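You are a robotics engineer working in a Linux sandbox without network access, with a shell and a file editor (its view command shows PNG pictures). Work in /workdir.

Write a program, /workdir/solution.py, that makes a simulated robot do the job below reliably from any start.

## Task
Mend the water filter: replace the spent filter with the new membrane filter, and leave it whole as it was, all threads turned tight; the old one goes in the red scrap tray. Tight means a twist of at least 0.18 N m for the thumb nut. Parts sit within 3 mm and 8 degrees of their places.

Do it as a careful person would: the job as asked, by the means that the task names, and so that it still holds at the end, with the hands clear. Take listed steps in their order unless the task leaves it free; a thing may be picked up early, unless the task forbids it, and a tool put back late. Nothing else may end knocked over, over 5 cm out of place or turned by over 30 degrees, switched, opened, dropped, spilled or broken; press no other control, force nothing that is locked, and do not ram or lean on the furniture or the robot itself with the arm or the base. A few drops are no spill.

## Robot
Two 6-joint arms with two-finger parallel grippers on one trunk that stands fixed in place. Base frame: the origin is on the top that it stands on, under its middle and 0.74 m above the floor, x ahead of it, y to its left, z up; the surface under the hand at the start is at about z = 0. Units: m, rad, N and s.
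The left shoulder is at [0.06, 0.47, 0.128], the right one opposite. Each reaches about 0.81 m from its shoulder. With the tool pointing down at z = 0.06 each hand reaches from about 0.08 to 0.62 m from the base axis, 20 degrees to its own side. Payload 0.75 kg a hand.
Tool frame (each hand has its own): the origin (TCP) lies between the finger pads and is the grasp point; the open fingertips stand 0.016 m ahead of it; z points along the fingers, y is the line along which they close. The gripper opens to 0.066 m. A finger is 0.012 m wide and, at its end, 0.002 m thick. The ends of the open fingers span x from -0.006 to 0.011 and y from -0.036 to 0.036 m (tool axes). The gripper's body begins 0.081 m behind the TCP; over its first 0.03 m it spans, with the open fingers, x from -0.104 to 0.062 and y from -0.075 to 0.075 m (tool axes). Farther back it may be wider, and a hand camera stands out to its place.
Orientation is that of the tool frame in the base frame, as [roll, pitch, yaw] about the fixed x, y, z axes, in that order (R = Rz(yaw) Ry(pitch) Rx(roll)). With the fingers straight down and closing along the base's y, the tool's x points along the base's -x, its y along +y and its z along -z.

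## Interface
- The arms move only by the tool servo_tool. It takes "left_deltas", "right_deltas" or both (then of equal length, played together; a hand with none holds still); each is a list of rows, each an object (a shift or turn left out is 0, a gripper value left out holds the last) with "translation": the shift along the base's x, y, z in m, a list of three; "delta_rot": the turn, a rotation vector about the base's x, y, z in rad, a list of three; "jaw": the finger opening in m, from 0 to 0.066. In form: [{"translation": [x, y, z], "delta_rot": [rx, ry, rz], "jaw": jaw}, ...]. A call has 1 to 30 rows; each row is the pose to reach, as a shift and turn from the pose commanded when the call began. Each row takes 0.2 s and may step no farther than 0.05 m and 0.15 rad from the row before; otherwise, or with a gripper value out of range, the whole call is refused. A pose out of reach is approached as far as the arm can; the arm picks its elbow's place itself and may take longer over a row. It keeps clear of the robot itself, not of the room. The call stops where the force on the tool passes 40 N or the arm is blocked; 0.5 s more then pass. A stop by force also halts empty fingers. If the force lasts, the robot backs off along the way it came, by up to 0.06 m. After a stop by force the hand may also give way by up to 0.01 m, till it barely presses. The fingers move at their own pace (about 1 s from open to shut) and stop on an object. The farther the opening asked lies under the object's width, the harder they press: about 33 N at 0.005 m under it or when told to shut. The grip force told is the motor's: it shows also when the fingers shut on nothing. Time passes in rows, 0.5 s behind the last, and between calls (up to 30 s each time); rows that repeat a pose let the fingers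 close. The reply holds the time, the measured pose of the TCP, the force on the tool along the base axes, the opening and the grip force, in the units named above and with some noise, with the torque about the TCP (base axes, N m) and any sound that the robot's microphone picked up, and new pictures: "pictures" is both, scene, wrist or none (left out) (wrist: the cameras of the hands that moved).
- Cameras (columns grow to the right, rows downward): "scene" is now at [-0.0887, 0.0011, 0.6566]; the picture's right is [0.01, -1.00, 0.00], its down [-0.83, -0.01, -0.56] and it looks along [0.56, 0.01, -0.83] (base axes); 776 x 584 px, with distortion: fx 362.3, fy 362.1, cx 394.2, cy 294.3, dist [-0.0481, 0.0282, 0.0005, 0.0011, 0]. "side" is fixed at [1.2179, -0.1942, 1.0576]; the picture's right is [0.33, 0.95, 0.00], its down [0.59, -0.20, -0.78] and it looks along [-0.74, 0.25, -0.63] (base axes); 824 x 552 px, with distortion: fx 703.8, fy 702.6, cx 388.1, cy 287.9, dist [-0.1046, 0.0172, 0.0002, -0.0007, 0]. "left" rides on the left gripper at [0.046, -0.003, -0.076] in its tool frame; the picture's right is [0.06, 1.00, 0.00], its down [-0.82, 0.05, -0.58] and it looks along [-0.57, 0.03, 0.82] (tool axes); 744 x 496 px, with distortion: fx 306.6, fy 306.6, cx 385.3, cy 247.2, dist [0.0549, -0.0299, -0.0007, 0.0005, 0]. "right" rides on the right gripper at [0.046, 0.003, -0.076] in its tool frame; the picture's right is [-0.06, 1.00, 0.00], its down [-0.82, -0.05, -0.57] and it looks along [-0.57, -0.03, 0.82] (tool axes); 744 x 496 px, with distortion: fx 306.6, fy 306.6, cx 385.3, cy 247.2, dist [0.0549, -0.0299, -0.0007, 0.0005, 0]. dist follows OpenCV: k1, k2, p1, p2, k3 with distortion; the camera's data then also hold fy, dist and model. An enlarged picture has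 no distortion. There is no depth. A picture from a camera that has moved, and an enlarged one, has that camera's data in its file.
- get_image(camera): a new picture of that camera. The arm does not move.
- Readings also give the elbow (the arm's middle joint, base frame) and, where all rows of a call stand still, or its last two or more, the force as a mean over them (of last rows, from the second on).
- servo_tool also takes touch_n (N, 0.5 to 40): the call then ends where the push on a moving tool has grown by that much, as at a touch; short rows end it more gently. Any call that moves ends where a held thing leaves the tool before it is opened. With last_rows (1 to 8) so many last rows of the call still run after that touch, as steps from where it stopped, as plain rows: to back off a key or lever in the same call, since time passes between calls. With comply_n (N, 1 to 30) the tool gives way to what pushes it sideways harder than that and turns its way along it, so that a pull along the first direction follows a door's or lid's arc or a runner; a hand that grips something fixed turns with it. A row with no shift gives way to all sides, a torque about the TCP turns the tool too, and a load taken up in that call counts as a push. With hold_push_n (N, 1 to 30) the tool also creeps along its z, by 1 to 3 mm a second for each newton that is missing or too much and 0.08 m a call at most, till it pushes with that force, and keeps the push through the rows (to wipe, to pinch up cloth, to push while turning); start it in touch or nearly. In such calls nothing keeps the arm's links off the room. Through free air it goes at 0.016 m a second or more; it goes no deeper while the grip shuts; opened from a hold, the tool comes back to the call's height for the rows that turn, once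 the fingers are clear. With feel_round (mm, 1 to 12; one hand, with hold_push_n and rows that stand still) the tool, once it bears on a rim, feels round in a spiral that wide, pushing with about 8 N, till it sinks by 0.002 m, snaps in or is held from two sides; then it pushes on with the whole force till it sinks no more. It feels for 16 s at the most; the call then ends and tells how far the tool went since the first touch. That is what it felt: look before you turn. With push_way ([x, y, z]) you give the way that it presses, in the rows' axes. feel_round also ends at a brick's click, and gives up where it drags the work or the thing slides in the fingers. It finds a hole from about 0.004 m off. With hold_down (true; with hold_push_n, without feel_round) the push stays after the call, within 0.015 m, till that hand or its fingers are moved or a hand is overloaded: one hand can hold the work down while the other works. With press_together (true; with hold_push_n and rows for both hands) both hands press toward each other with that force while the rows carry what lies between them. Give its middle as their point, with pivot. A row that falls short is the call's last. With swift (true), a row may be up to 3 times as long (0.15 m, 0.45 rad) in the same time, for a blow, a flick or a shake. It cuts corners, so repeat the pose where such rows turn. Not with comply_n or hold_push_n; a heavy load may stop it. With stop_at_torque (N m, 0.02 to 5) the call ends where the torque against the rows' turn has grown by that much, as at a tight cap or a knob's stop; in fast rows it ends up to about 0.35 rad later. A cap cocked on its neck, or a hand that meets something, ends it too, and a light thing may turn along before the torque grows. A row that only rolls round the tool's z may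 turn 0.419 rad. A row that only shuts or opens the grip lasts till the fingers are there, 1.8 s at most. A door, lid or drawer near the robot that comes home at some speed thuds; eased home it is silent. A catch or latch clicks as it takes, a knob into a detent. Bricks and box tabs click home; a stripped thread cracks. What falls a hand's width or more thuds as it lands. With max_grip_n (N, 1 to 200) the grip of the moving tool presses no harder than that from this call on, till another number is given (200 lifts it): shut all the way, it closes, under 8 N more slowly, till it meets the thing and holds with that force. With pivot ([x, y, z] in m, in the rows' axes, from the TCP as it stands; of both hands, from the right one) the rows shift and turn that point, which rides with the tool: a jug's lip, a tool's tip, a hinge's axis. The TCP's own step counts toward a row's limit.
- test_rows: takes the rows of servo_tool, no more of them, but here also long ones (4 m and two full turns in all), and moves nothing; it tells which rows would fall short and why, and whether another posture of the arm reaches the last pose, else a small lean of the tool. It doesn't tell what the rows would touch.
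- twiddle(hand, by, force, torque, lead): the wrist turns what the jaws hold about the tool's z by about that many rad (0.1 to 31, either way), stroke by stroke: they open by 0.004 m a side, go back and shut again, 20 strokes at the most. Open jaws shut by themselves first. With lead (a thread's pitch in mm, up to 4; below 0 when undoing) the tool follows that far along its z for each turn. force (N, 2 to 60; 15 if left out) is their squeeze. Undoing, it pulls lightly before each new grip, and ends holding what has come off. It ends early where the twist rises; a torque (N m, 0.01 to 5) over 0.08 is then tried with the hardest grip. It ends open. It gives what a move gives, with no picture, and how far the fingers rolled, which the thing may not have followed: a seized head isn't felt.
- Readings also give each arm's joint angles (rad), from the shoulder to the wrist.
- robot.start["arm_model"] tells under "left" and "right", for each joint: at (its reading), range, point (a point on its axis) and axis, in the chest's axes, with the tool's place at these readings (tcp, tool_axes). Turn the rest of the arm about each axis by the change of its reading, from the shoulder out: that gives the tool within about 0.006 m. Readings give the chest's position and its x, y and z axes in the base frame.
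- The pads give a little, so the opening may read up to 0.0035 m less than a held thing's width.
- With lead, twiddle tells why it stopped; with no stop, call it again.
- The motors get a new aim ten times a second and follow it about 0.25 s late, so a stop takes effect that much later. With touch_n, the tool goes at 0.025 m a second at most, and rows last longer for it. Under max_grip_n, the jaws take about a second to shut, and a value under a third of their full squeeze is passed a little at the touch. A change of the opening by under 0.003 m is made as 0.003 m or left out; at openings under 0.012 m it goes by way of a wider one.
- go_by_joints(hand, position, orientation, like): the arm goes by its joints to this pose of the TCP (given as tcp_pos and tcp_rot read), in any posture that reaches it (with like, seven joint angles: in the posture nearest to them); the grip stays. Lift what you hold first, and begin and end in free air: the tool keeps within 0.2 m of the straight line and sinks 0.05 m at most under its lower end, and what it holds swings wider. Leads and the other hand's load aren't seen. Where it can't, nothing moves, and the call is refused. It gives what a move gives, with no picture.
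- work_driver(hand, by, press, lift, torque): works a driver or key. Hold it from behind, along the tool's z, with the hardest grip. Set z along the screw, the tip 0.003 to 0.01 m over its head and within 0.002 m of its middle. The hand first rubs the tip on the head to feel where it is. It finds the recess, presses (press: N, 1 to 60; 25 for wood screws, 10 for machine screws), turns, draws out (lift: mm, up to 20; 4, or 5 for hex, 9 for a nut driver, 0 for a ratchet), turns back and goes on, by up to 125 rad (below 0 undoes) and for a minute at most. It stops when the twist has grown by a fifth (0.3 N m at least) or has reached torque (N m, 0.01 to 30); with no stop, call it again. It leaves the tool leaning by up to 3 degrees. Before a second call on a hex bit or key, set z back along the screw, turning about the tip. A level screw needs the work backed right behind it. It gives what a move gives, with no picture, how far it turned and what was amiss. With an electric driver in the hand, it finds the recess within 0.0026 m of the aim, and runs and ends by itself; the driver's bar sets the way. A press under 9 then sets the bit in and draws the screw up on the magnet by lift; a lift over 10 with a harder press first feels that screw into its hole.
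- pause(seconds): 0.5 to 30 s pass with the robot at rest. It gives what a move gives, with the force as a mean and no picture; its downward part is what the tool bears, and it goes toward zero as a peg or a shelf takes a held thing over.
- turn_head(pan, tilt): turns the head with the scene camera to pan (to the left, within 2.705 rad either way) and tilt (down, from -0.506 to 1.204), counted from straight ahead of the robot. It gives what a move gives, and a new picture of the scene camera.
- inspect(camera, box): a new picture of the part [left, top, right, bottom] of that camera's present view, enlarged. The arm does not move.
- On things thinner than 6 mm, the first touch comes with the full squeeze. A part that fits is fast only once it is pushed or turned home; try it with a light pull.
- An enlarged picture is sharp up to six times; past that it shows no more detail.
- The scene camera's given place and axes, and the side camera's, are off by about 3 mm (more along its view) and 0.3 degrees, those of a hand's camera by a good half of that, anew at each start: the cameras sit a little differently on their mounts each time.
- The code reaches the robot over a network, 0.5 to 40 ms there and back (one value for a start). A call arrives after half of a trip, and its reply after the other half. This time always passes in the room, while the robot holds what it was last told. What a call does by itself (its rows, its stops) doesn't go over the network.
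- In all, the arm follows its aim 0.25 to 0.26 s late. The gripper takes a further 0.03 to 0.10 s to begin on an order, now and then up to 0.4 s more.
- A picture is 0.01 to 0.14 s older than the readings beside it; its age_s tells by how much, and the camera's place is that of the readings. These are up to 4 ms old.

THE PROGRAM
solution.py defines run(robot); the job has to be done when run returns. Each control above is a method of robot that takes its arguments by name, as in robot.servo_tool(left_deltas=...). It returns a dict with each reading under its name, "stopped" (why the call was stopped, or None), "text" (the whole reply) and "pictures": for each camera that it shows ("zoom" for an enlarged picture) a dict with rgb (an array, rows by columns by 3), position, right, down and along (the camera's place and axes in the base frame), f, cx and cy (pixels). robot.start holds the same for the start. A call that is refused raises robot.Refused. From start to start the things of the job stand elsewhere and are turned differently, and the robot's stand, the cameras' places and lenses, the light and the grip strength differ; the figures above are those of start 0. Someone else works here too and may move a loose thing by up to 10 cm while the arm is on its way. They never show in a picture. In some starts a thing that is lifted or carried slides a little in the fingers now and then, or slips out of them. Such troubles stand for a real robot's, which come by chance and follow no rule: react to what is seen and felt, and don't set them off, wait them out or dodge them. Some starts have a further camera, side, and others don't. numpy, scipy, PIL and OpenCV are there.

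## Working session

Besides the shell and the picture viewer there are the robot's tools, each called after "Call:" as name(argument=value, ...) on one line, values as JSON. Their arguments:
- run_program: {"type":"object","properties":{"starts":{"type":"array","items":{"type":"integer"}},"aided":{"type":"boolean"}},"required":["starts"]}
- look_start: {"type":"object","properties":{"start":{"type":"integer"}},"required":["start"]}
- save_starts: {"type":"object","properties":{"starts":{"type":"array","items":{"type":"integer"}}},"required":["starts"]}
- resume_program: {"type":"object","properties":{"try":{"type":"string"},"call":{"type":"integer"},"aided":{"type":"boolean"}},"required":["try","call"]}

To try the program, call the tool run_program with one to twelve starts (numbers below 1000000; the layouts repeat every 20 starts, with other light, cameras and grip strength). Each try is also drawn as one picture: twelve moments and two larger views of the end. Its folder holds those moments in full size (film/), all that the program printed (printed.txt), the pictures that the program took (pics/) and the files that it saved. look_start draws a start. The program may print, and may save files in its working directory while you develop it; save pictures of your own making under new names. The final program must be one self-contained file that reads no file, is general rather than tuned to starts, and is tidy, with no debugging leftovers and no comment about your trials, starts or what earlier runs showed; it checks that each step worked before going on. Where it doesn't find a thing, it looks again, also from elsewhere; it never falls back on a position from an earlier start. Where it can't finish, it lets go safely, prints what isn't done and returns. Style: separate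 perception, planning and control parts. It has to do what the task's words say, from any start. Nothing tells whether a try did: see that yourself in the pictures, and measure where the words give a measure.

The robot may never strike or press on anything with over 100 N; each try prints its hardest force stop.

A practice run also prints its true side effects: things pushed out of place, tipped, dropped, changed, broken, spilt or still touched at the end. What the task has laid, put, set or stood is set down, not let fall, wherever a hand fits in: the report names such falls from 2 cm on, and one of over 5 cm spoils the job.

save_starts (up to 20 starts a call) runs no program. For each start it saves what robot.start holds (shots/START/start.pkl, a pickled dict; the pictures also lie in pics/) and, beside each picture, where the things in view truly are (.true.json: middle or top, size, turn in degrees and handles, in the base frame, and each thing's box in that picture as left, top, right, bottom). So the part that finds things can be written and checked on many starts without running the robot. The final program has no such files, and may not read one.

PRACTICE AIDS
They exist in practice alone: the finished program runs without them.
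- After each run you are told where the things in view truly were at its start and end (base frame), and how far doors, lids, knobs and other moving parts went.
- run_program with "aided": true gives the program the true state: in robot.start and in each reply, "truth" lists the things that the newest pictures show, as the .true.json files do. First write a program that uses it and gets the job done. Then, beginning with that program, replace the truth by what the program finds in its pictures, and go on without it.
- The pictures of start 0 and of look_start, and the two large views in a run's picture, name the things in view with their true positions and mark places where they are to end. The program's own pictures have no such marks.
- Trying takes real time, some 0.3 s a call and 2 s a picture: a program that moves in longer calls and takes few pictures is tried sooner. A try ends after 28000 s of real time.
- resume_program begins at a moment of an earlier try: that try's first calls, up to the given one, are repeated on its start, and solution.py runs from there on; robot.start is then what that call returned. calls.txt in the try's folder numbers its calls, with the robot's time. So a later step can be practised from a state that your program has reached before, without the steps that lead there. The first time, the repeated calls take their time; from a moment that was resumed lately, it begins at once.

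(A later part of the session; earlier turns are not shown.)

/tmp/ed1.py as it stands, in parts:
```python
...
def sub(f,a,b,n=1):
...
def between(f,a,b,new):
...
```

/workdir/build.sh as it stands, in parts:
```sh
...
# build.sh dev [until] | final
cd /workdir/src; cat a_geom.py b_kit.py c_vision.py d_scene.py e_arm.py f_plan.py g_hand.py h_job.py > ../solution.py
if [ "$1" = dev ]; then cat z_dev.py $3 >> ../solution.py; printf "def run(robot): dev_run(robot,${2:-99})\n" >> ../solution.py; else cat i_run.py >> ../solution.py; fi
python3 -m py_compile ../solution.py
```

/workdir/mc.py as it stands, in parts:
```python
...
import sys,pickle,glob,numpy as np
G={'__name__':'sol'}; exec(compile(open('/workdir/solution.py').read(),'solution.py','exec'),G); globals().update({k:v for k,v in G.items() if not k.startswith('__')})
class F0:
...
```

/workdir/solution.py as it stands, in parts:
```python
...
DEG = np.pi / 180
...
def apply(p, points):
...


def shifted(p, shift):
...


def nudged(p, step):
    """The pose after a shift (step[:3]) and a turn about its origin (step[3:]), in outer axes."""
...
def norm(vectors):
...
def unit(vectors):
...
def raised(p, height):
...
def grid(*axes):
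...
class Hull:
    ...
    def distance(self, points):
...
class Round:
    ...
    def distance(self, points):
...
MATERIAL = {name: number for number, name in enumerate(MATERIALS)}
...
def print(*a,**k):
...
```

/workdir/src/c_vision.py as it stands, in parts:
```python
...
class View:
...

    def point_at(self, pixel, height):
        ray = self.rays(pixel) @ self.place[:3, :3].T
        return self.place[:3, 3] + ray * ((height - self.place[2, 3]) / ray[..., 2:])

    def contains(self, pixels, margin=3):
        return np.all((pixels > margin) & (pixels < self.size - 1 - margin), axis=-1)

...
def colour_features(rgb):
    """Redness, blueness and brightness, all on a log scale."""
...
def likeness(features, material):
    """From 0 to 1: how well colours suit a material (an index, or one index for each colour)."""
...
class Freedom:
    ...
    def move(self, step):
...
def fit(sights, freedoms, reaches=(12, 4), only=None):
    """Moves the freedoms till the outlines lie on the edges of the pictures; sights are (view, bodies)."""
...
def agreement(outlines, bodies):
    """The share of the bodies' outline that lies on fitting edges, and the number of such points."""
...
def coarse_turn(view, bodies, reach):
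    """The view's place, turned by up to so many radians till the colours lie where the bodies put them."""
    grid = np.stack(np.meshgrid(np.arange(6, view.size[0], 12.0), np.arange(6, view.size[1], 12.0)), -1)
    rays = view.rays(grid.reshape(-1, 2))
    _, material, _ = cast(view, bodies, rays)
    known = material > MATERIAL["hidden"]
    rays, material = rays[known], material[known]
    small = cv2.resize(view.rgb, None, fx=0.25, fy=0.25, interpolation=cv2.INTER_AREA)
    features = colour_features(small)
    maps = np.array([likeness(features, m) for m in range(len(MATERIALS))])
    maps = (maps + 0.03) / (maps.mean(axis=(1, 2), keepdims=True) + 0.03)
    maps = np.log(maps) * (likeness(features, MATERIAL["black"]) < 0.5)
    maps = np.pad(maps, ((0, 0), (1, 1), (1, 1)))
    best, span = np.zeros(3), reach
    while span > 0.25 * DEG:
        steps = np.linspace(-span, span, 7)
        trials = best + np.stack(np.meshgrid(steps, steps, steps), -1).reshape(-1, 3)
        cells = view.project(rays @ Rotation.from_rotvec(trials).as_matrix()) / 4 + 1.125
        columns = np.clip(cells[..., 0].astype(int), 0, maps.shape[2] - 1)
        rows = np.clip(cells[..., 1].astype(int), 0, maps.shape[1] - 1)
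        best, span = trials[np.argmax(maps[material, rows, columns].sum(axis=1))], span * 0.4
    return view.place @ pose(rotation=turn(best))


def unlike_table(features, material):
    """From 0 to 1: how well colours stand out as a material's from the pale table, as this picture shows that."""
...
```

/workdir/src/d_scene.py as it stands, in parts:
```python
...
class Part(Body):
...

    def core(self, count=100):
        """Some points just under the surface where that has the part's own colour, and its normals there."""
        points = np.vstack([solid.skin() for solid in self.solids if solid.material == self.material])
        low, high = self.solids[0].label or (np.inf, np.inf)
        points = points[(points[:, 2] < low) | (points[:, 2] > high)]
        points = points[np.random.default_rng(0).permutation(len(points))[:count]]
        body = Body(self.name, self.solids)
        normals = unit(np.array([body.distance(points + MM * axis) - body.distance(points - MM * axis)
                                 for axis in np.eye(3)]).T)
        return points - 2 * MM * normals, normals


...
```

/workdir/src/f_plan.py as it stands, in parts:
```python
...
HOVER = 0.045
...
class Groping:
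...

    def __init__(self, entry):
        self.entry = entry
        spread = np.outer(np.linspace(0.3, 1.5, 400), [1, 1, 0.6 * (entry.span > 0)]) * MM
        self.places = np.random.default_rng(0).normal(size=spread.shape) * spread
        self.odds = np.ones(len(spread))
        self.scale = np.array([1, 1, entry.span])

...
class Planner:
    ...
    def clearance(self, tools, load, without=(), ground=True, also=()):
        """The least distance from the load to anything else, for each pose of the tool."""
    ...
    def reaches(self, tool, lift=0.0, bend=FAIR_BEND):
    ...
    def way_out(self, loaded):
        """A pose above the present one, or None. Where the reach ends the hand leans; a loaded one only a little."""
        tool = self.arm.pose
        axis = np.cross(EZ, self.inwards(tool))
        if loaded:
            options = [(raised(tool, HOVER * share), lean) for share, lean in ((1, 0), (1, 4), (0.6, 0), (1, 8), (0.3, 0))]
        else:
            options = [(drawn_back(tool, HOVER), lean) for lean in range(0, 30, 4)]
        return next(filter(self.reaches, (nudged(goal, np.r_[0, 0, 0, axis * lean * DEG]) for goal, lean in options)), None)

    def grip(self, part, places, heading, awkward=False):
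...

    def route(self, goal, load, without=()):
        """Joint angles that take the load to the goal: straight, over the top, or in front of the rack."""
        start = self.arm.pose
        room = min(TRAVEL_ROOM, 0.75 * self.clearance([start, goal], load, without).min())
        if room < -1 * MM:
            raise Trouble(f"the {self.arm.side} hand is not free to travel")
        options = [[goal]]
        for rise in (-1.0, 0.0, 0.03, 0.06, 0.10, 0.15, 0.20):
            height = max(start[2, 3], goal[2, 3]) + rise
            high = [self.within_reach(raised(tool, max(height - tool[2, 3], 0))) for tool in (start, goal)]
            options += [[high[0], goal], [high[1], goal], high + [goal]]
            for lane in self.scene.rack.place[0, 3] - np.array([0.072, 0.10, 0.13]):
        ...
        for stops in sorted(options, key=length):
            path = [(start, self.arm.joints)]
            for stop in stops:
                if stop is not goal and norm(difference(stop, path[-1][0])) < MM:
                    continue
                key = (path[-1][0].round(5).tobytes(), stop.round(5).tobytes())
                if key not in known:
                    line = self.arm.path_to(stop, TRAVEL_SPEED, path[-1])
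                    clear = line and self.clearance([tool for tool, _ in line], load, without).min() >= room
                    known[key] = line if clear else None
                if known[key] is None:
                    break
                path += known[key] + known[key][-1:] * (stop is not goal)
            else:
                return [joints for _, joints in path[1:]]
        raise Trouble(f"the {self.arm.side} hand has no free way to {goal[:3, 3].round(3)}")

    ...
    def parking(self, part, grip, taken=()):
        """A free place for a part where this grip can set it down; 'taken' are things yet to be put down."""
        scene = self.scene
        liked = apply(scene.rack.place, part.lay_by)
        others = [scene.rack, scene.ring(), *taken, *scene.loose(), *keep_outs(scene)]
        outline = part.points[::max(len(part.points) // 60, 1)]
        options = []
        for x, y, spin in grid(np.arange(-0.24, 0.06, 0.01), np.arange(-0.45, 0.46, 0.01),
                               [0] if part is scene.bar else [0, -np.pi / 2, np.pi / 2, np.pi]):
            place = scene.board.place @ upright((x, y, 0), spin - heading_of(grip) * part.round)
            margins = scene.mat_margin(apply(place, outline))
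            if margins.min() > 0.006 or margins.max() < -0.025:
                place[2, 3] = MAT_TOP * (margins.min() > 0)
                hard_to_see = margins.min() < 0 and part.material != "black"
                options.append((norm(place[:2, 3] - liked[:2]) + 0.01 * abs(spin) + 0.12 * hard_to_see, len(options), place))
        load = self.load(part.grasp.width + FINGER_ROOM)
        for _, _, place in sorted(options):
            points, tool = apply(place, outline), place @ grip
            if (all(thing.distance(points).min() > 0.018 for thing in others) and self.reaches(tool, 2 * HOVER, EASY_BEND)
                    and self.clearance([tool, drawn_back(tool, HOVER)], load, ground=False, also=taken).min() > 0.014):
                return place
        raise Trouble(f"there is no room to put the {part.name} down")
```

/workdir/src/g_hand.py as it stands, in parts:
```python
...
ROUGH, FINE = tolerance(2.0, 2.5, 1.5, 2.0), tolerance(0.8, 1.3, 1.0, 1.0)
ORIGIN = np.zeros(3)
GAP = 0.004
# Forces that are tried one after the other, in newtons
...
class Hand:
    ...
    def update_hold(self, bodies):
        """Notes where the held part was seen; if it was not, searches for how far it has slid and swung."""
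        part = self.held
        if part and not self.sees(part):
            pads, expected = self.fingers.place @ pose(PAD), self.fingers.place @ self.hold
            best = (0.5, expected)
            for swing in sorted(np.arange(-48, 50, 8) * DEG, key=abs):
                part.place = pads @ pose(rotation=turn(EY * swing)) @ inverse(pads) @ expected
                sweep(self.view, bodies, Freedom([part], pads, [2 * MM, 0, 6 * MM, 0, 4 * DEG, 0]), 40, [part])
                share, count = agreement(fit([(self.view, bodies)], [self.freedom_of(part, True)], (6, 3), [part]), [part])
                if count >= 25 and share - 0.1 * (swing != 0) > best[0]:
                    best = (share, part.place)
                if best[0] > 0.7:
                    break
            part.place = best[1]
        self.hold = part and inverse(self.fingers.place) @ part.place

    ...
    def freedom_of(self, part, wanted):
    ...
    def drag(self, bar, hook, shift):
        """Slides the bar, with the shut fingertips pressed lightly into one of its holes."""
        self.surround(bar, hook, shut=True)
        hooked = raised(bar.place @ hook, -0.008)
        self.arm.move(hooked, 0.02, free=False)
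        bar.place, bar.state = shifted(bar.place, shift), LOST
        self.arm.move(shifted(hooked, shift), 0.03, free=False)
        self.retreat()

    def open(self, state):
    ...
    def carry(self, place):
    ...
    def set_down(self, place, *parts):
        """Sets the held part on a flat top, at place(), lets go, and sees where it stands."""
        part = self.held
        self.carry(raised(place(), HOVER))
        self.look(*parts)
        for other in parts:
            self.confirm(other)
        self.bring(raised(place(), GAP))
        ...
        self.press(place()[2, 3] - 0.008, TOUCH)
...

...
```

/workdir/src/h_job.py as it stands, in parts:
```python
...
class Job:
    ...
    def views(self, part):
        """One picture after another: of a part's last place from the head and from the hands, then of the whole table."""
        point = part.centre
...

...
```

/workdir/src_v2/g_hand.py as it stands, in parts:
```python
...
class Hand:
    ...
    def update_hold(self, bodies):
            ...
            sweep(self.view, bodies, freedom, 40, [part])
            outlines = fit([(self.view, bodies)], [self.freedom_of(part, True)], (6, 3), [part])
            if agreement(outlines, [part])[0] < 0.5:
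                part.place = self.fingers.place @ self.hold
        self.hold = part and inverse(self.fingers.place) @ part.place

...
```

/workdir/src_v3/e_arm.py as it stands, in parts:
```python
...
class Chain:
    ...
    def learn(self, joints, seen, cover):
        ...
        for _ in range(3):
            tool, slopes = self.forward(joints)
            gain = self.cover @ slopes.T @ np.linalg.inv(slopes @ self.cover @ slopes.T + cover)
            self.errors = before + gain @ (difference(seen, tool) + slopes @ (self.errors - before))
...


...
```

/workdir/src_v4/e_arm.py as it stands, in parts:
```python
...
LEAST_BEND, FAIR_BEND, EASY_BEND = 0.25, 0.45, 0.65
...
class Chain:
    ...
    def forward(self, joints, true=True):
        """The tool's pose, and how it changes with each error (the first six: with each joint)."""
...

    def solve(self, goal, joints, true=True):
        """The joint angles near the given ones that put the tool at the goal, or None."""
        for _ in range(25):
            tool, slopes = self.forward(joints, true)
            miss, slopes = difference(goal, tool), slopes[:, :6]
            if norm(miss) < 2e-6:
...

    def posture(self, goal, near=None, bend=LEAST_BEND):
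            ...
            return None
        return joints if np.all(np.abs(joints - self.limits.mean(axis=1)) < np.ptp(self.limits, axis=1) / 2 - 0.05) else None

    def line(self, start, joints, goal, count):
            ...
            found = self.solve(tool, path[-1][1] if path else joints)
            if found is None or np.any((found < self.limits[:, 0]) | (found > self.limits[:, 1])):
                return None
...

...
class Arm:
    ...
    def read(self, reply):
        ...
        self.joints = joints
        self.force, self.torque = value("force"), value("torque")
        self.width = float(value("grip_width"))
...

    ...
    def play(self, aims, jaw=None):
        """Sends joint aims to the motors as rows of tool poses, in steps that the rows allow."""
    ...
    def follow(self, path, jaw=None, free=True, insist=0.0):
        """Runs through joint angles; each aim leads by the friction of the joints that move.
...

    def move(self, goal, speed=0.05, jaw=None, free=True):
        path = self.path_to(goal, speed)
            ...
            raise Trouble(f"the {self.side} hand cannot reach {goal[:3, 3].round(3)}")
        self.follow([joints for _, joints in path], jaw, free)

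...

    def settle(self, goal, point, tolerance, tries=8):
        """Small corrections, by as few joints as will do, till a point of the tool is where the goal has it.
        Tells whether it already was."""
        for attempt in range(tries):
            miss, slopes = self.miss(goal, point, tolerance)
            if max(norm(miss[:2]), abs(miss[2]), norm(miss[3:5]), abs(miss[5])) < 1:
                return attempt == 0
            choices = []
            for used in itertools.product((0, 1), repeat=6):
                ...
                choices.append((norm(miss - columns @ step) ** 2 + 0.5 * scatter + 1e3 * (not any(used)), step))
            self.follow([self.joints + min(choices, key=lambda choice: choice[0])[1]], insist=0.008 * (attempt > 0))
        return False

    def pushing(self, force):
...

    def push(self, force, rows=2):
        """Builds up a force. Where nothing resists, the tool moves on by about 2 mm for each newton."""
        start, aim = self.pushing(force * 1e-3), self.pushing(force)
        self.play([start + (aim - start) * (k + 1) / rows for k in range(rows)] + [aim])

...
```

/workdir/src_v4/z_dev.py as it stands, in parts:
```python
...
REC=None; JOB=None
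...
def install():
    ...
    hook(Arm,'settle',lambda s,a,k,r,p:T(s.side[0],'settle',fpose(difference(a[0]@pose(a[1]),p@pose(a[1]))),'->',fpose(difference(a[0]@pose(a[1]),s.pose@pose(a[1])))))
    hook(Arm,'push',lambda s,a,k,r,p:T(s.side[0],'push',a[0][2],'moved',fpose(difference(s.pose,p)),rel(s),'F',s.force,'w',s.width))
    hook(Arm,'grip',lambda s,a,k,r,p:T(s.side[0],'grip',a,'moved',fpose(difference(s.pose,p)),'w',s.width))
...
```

```bash
cd /workdir; for n in 0 4; do grep -n "=====\| go " /tmp/mock_start90000$n/trace.txt | awk '/=====/{h=$0} / go /&&$NF>3{print h; print}' | cut -c1-170; done; for s in 40 ; do grep -n "=====\| go " runs/011_start$s/trace.txt | awk '/=====/{h=$0} / go /&&$NF>3{print h; print}' | cut -c1-170; done;  grep -n "=====\| go " runs/012_start64/trace.txt | awk '/=====/{h=$0} / go /&&$NF>3{print h; print}' | cut -c1-170
```

```text
227:#241 t345 ===== 5 lift the clamp bar off
228:#243 t354 r go [0.4 1.5 207.2] miss [-0.4 -0.6 3.8][0.3 -0.2 0.0] q [ 1.03  0.58  0.8   0.09  1.62 -0.53] lean 10
227:#241 t345 ===== 5 lift the clamp bar off
240:#256 t369 r go [-119.6 -38.4 72.0] miss [-0.1 -0.2 -0.9][-0.1 0.1 -0.0] q [ 1.22  0.3   1.71  0.07  0.97 -0.38] lean 10
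252:#267 t378 ===== 6 put the spent filter in the scrap tray
254:#269 t388 l go [0.2 -32.1 212.0] miss [-0.3 0.5 3.3][-0.3 -0.1 0.0] q [ 1.1   0.65  0.67 -0.01  1.56  0.05] lean 15
252:#267 t378 ===== 6 put the spent filter in the scrap tray
266:#282 t404 l go [-9.7 267.3 202.9] miss [-0.3 0.2 1.9][-0.2 -0.3 0.0] q [ 0.62 -0.26  1.95  0.11  1.22 -0.46] lean 15
316:#329 t458 ===== 8 put the clamp bar back
317:#331 t467 r go [-119.7 -39.6 72.6] miss [-0.0 -0.1 -0.8][-0.1 0.0 0.0] q [ 1.22  0.3   1.71  0.07  0.97 -0.39] lean 10
316:#329 t458 ===== 8 put the clamp bar back
327:#340 t477 r go [0.1 1.1 217.5] miss [-0.1 -0.2 1.5][0.1 -0.1 -0.0] q [ 1.03  0.58  0.76  0.09  1.65 -0.53] lean 10
40:#49 t54 ===== 2 pull the left pipe link off
42:#51 t65 l go [-0.0 60.9 231.4] miss [0.1 -0.2 -1.0][0.1 0.1 0.0] q [ 1.03  0.61  0.67  0.09  1.72 -0.52] lean 10
40:#49 t54 ===== 2 pull the left pipe link off
54:#64 t80 l go [-209.7 197.9 70.5] miss [0.1 -0.3 1.8][-0.3 -0.1 0.0] q [ 1.4  -0.03  2.17  0.04  0.83 -0.2 ] lean 10
243:#270 t374 ===== 6 put the spent filter in the scrap tray
245:#272 t385 l go [-0.9 -29.8 212.9] miss [-0.3 0.3 2.2][-0.2 -0.1 -0.0] q [ 1.15  0.62  0.79 -0.05  1.22  0.11] lean 30
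243:#270 t374 ===== 6 put the spent filter in the scrap tray
257:#285 t401 l go [-10.2 268.3 202.6] miss [-0.3 0.2 2.1][-0.2 -0.2 0.0] q [ 0.71 -0.28  2.04  0.21  0.9  -0.42] lean 30
649:#669 t882 ===== 13 push the left pipe link on
650:#671 t895 l go [-209.1 195.8 71.8] miss [-0.2 -0.1 0.6][-0.1 -0.0 -0.0] q [ 1.4  -0.03  2.16  0.04  0.84 -0.2 ] lean 10
649:#669 t882 ===== 13 push the left pipe link on
660:#680 t905 l go [0.4 60.1 222.3] miss [-0.3 0.4 3.1][-0.3 -0.2 0.0] q [ 1.03  0.6   0.7   0.09  1.69 -0.53] lean 10
223:#222 t328 ===== 5 lift the clamp bar off
224:#223 t335 r go [-0.5 -0.1 210.1] miss [0.5 1.1 0.9][0.1 -0.2 -0.2] q [ 1.07  0.55  0.84  0.02  1.58 -0.55] lean 10
223:#222 t328 ===== 5 lift the clamp bar off
236:#236 t351 r go [-118.8 -27.8 67.6] miss [0.3 -0.6 3.5][0.2 -0.1 -0.3] q [ 1.27  0.35  1.66  0.    0.96 -0.39] lean 10
256:#263 t363 ===== 6 put the spent filter in the scrap tray
258:#265 t373 l go [-2.7 -32.5 212.7] miss [2.8 0.9 2.6][-0.2 -0.1 0.3] q [ 1.12  0.63  0.7  -0.03  1.52  0.02] lean 15
256:#263 t363 ===== 6 put the spent filter in the scrap tray
270:#282 t394 l go [-6.8 265.7 203.6] miss [-0.9 1.0 1.3][-0.4 -0.2 0.0] q [ 0.65 -0.28  1.97  0.09  1.18 -0.47] lean 15
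336:#344 t471 ===== 8 put the clamp bar back
337:#345 t478 r go [-117.9 -32.3 71.2] miss [-0.4 1.5 0.6][0.2 0.1 0.0] q [ 1.27  0.33  1.67 -0.01  0.95 -0.38] lean 10
336:#344 t471 ===== 8 put the clamp bar back
347:#354 t489 r go [0.7 0.4 215.3] miss [-0.8 -0.2 3.9][0.5 -0.3 -0.2] q [ 1.07  0.58  0.77  0.01  1.62 -0.55] lean 9
336:#344 t471 ===== 8 put the clamp bar back
391:#410 t556 r go [-118.0 -29.5 66.5] miss [-0.2 3.1 5.1][1.0 -0.5 0.2] q [ 1.3   0.49  1.42 -0.09  1.28 -0.31] lean 5
336:#344 t471 ===== 8 put the clamp bar back
403:#422 t567 r go [-120.5 -31.8 72.3] miss [-0.4 0.1 -0.5][-0.2 0.2 0.1] q [ 1.27  0.32  1.68 -0.01  0.94 -0.37] lean 10
336:#344 t471 ===== 8 put the clamp bar back
413:#433 t580 r go [0.9 0.7 213.3] miss [-0.9 0.4 5.7][0.6 -0.3 0.0] q [ 1.07  0.58  0.78  0.01  1.61 -0.54] lean 9
43:#42 t70 ===== 2 pull the left pipe link off
45:#45 t83 l go [-0.1 62.4 229.5] miss [0.2 -1.6 0.9][-0.1 -0.1 -0.3] q [ 1.03  0.56  0.75  0.08  1.66 -0.54] lean 10
43:#42 t70 ===== 2 pull the left pipe link off
61:#67 t111 l go [-211.3 199.6 75.5] miss [1.7 -1.6 2.9][-0.3 -0.0 -0.2] q [ 1.42 -0.04  2.16  0.02  0.88 -0.21] lean 8
257:#273 t418 ===== 6 put the spent filter in the scrap tray
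259:#275 t431 l go [-3.1 -27.8 218.1] miss [1.8 -1.6 -3.0][0.4 0.1 0.0] q [ 1.16  0.58  0.85 -0.07  1.18  0.09] lean 30
257:#273 t418 ===== 6 put the spent filter in the scrap tray
277:#302 t463 l go [-11.5 271.3 200.9] miss [1.0 -0.7 3.4][-0.8 -0.6 0.2] q [ 0.73 -0.31  2.08  0.18  0.88 -0.43] lean 29
635:#668 t942 ===== 13 push the left pipe link on
636:#670 t954 l go [-210.2 201.9 73.2] miss [0.7 -1.3 -0.8][0.2 0.2 -0.1] q [ 1.41 -0.06  2.2   0.02  0.81 -0.21] lean 10
635:#668 t942 ===== 13 push the left pipe link on
646:#681 t968 l go [1.8 60.5 221.9] miss [-1.4 0.7 2.8][-0.3 -0.2 0.2] q [ 1.03  0.58  0.75  0.08  1.66 -0.57] lean 10
```

```bash
cd /workdir; cp -r src src_v5; cd src; python3 - <<'E'
exec(open('/tmp/ed1.py').read())
sub('g_hand.py','''        """Slides the bar, with the shut fingertips pressed lightly into one of its holes."""''','''        """Slides the bar, with the shut fingertips pressed lightly into one of its holes; they have play there."""''')
sub('g_hand.py','self.arm.move(shifted(hooked, shift), 0.03, free=False)','self.arm.move(shifted(hooked, shift + 0.008 * unit(shift)), 0.03, free=False)')
sub('c_vision.py','''        features = colour_features(small)
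        self.wanted = np.minimum(3 * likeness(features, MATERIAL[material]), 1) * unlike_table(features, MATERIAL[material])
''','''        features, sought = colour_features(small), MATERIAL[material]
        self.wanted = np.minimum(3 * likeness(features, sought), 1) * unlike_table(features, sought)
''')
sub('c_vision.py','''    grid = np.stack(np.meshgrid(np.arange(6, view.size[0], 12.0), np.arange(6, view.size[1], 12.0)), -1)
    rays = view.rays(grid.reshape(-1, 2))
''','''    rays = view.rays(grid(np.arange(6, view.size[0], 12.0), np.arange(6, view.size[1], 12.0)))
''')
sub('c_vision.py','trials = best + np.stack(np.meshgrid(steps, steps, steps), -1).reshape(-1, 3)','trials = best + grid(steps, steps, steps)')
sub('e_arm.py','''        return joints if np.all(np.abs(joints - self.limits.mean(axis=1)) < np.ptp(self.limits, axis=1) / 2 - 0.05) else None
''','''        return joints if self.in_range(joints, 0.05) else None

    def in_range(self, joints, margin=0.0):
        return bool(np.all((joints >= self.limits[:, 0] + margin) & (joints <= self.limits[:, 1] - margin)))
''')
sub('e_arm.py','if found is None or np.any((found < self.limits[:, 0]) | (found > self.limits[:, 1])):','if found is None or not self.in_range(found):')
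sub('f_plan.py','''            options = [(raised(tool, HOVER * share), lean) for share, lean in ((1, 0), (1, 4), (0.6, 0), (1, 8), (0.3, 0))]
''','''            options = [(raised(tool, HOVER * share), lean)
                       for share, lean in ((1, 0), (1, 4), (0.6, 0), (1, 8), (0.3, 0))]
''')
sub('f_plan.py','''        return next(filter(self.reaches, (nudged(goal, np.r_[0, 0, 0, axis * lean * DEG]) for goal, lean in options)), None)
''','''        goals = (nudged(goal, np.r_[0, 0, 0, axis * lean * DEG]) for goal, lean in options)
        return next(filter(self.reaches, goals), None)
''')
sub('f_plan.py','''                options.append((norm(place[:2, 3] - liked[:2]) + 0.01 * abs(spin) + 0.12 * hard_to_see, len(options), place))
''','''                options.append((norm(place[:2, 3] - liked[:2]) + 0.01 * abs(spin) + 0.12 * hard_to_see, place))
''')
sub('f_plan.py','''        for _, _, place in sorted(options):
            points, tool = apply(place, outline), place @ grip
            if (all(thing.distance(points).min() > 0.018 for thing in others) and self.reaches(tool, 2 * HOVER, EASY_BEND)
''','''        for _, place in sorted(options, key=lambda option: option[0]):
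            points, tool = apply(place, outline), place @ grip
            if (all(thing.distance(points).min() > 0.018 for thing in others)
                    and self.reaches(tool, 2 * HOVER, EASY_BEND)
''')
sub('g_hand.py','''                share, count = agreement(fit([(self.view, bodies)], [self.freedom_of(part, True)], (6, 3), [part]), [part])
''','''                outlines = fit([(self.view, bodies)], [self.freedom_of(part, True)], (6, 3), [part])
                share, count = agreement(outlines, [part])
''')
sub('h_job.py','''"""One picture after another: of a part's last place from the head and from the hands, then of the whole table."""''','''"""Pictures of a part's last place from the head and from the hands, and then of the whole table."""''')
E
cd ..; ./build.sh final; awk 'length>120{print FILENAME": "FNR": "length}' solution.py
python3 - <<'E'
import ast,re,collections
src=open('/workdir/solution.py').read(); t=ast.parse(src)
words=collections.Counter(re.findall(r'[A-Za-z_]\w*',re.sub(r'"""(.|\n)*?"""|#.*','',src)))
for n in ast.walk(t):
    if isinstance(n,(ast.FunctionDef,ast.ClassDef)) and words[n.name]<2 and not n.name.startswith('__'): print('unused def',n.name)
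    if isinstance(n,ast.FunctionDef):
        names=[x.id for x in ast.walk(n) if isinstance(x,ast.Name) and isinstance(x.ctx,ast.Load)]
        for a in n.args.args:
            if a.arg not in names and a.arg!='self': print('unused arg',n.name,a.arg)
        for x in ast.walk(n):
            if isinstance(x,ast.Name) and isinstance(x.ctx,ast.Store) and x.id not in names and x.id!='_': print('unused local',n.name,x.id)
for n in t.body:
    if isinstance(n,ast.Assign):
        for x in ast.walk(n):
            if isinstance(x,ast.Name) and isinstance(x.ctx,ast.Store) and words[x.id]<2: print('unused const',x.id)
st={x.attr for x in ast.walk(t) if isinstance(x,ast.Attribute) and isinstance(x.ctx,ast.Store)}
ld={x.attr for x in ast.walk(t) if isinstance(x,ast.Attribute) and isinstance(x.ctx,ast.Load)}
print('attr never read',st-ld)
# defaults never overridden
calls=collections.defaultdict(list)
for x in ast.walk(t):
    if isinstance(x,ast.Call):
        nm=x.func.attr if isinstance(x.func,ast.Attribute) else getattr(x.func,'id',None); calls[nm].append(x)
for c in [t]+[c for c in t.body if isinstance(c,ast.ClassDef)]:
  for n in c.body:
    if isinstance(n,ast.FunctionDef) and n.args.defaults:
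        args=[a.arg for a in n.args.args if a.arg!='self']; nm=c.name if n.name=='__init__' else n.name
        for i,a in list(enumerate(args))[-len(n.args.defaults):]:
            if not any(len(x.args)>i or any(k.arg==a for k in x.keywords) or any(isinstance(y,ast.Starred) for y in x.args) for x in calls[nm]): print('default never changed',nm,a)
E
```

```text
unused def run
unused arg edges eye
unused def point_at
unused local set_down part
unused const FOREARM
unused const ORIGIN
attr never read {'force'}
default never changed core count
default never changed solve true
default never changed move jaw
default never changed settle tries
default never changed push rows
default never changed route without
```

```bash
cd /workdir/src; python3 - <<'E'
exec(open('/tmp/ed1.py').read())
between('c_vision.py','    def point_at(','    def contains(','')
sub('g_hand.py','''        part = self.held
        self.carry(raised(place(), HOVER))''','''        self.carry(raised(place(), HOVER))''')
sub('g_hand.py','ORIGIN = np.zeros(3)\n','')
sub('d_scene.py','def core(self, count=100):','def core(self):')
sub('d_scene.py','permutation(len(points))[:count]]','permutation(len(points))[:100]]')
sub('e_arm.py','def solve(self, goal, joints, true=True):','def solve(self, goal, joints):')
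sub('e_arm.py','''            tool, slopes = self.forward(joints, true)
            miss, slopes = difference''','''            tool, slopes = self.forward(joints)
            miss, slopes = difference''')
sub('e_arm.py','def move(self, goal, speed=0.05, jaw=None, free=True):','def move(self, goal, speed=0.05, free=True):')
sub('e_arm.py','self.follow([joints for _, joints in path], jaw, free)','self.follow([joints for _, joints in path], free=free)')
sub('e_arm.py','''    def settle(self, goal, point, tolerance, tries=8):
        """Small corrections, by as few joints as will do, till a point of the tool is where the goal has it.
        Tells whether it already was."""
        for attempt in range(tries):''','''    def settle(self, goal, point, tolerance):
        """Small corrections, by as few joints as will do, till a point of the tool is where the goal has it."""
        for attempt in range(8):''')
sub('e_arm.py','                return attempt == 0\n','                return\n')
sub('e_arm.py','''insist=0.008 * (attempt > 0))
        return False
''','''insist=0.008 * (attempt > 0))
''')
sub('e_arm.py','def push(self, force, rows=2):','def push(self, force):')
sub('e_arm.py','self.play([start + (aim - start) * (k + 1) / rows for k in range(rows)] + [aim])','self.play([(start + aim) / 2, aim, aim])')
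sub('f_plan.py','def route(self, goal, load, without=()):','def route(self, goal, load):')
sub('f_plan.py','self.clearance([start, goal], load, without)','self.clearance([start, goal], load)')
sub('f_plan.py','self.clearance([tool for tool, _ in line], load, without)','self.clearance([tool for tool, _ in line], load)')
sub('e_arm.py','self.force, self.torque = value("force"), value("torque")','self.torque = value("torque")')
sub('z_dev.py',"'F',s.force,","'F',REC.last.get(s.side+'_force'),")
E
grep -n "settle(" *.py | grep -v "def \|z_dev" ; cd ..; export OMP_NUM_THREADS=1; ./build.sh dev 99; (python3 mock.py 1 8 2>&1 | tail -8) & (python3 mock.py 13 17 2>&1 | tail -8); wait; cat f1.py | head -30
```

```text
g_hand.py:167:                self.arm.settle(goal(), point, within)
g_hand.py:185:        self.arm.settle(goal(0), PAD, FINE)
h_job.py:225:        hand.arm.settle(goal(), EZ * PAD[2], tolerance(3.0, 2.0, 3.0, 20))
The right thumb nut is tight: 0.42 N m.
The left thumb nut is tight: 0.42 N m.
calls 717 clock 950.7000000000435 real 25
13 pictures 136 min elbow 0.62 leans ['10', '10']
The right thumb nut is tight: 0.42 N m.
The left thumb nut is tight: 0.42 N m.
calls 719 clock 962.3000000000454 real 26
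17 pictures 136 min elbow 0.69 leans ['10', '10', '15', '15', '10', '10']
The right thumb nut is tight: 0.42 N m.
The left thumb nut is tight: 0.42 N m.
calls 718 clock 952.2000000000438 real 25
1 pictures 136 min elbow 0.58 leans ['10', '10']
The right thumb nut is tight: 0.42 N m.
The left thumb nut is tight: 0.42 N m.
calls 729 clock 967.1000000000461 real 26
8 pictures 136 min elbow 0.72 leans ['10', '10', '20', '20', '10', '10']
exec(open('/workdir/mc.py').read().split("if __name__")[0])
def stream(f):
    with open(f,'rb') as fh:
        while True:
            try: yield pickle.load(fh)
            except EOFError: return
def pic(p): return dict(p,rgb=cv2.imdecode(p['rgb'],1))
def open_run(run):
    L={n:(name,kw,q) for n,tag,name,kw,q in stream(f'/workdir/runs/{run}/log.pkl')}
    K={k[0]:k for k in stream(f'/workdir/runs/{run}/looks.pkl')}
    s=dict(L[0][2]); s['pictures']={c:pic(p) for c,p in s['pictures'].items()}
    return L,K,Job(F0(s))
def view_at(L,K,job,n):
    (cam,p),=L[n][2]['pictures'].items(); k=K[min((m for m in K if m>=n),default=max(K))]; restore(job,k[3]); S=job.scene
    if cam in SIDES:
        h=job.hands[cam]; h.locate(View(pic(p))); return h.view
    for h in job.hands.values(): h.arm.joints=h.arm.chain.posture(h.home)
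    if cam=='scene': v=View(pic(p)); S.register(v); return v
    v=View(pic(L[n-1][2]['pictures']['scene'])); S.register(v); z=View(pic(p)); z.place=v.place; return z
def draw(view,bodies,only):
    im=view.rgb[...,::-1].astype(np.uint8).copy(); o=Outline(view,bodies,3,only)
    for p in o.pixels: cv2.circle(im,tuple(np.round(p).astype(int).tolist()),1,(0,0,255),-1)
    return im
if __name__=='__main__':
    L,K,job=open_run('012_start77'); rows=[]
    for n in (658,660,662,665,667):
        v=view_at(L,K,job,n); S=job.scene; part=S.links['left']
        bodies=S.bodies([part])+S.screens()+[part]; ev=Evidence(v,bodies[:-1],part.material)
        c=S.candidates(ev,part,part.centre,.15,4); print(n,[(p[:2,3]*1e3).round().tolist() for p in c])
        part.place=upright((.119,.249,0),0); fr=level_freedom([part],part.centre,.006,.07); sweep(v,bodies,fr,20,[part]); print('  true fit',agreement(fit([(v,bodies)],[fr],(6,3),[part]),[part]),part.place[:2,3])
```

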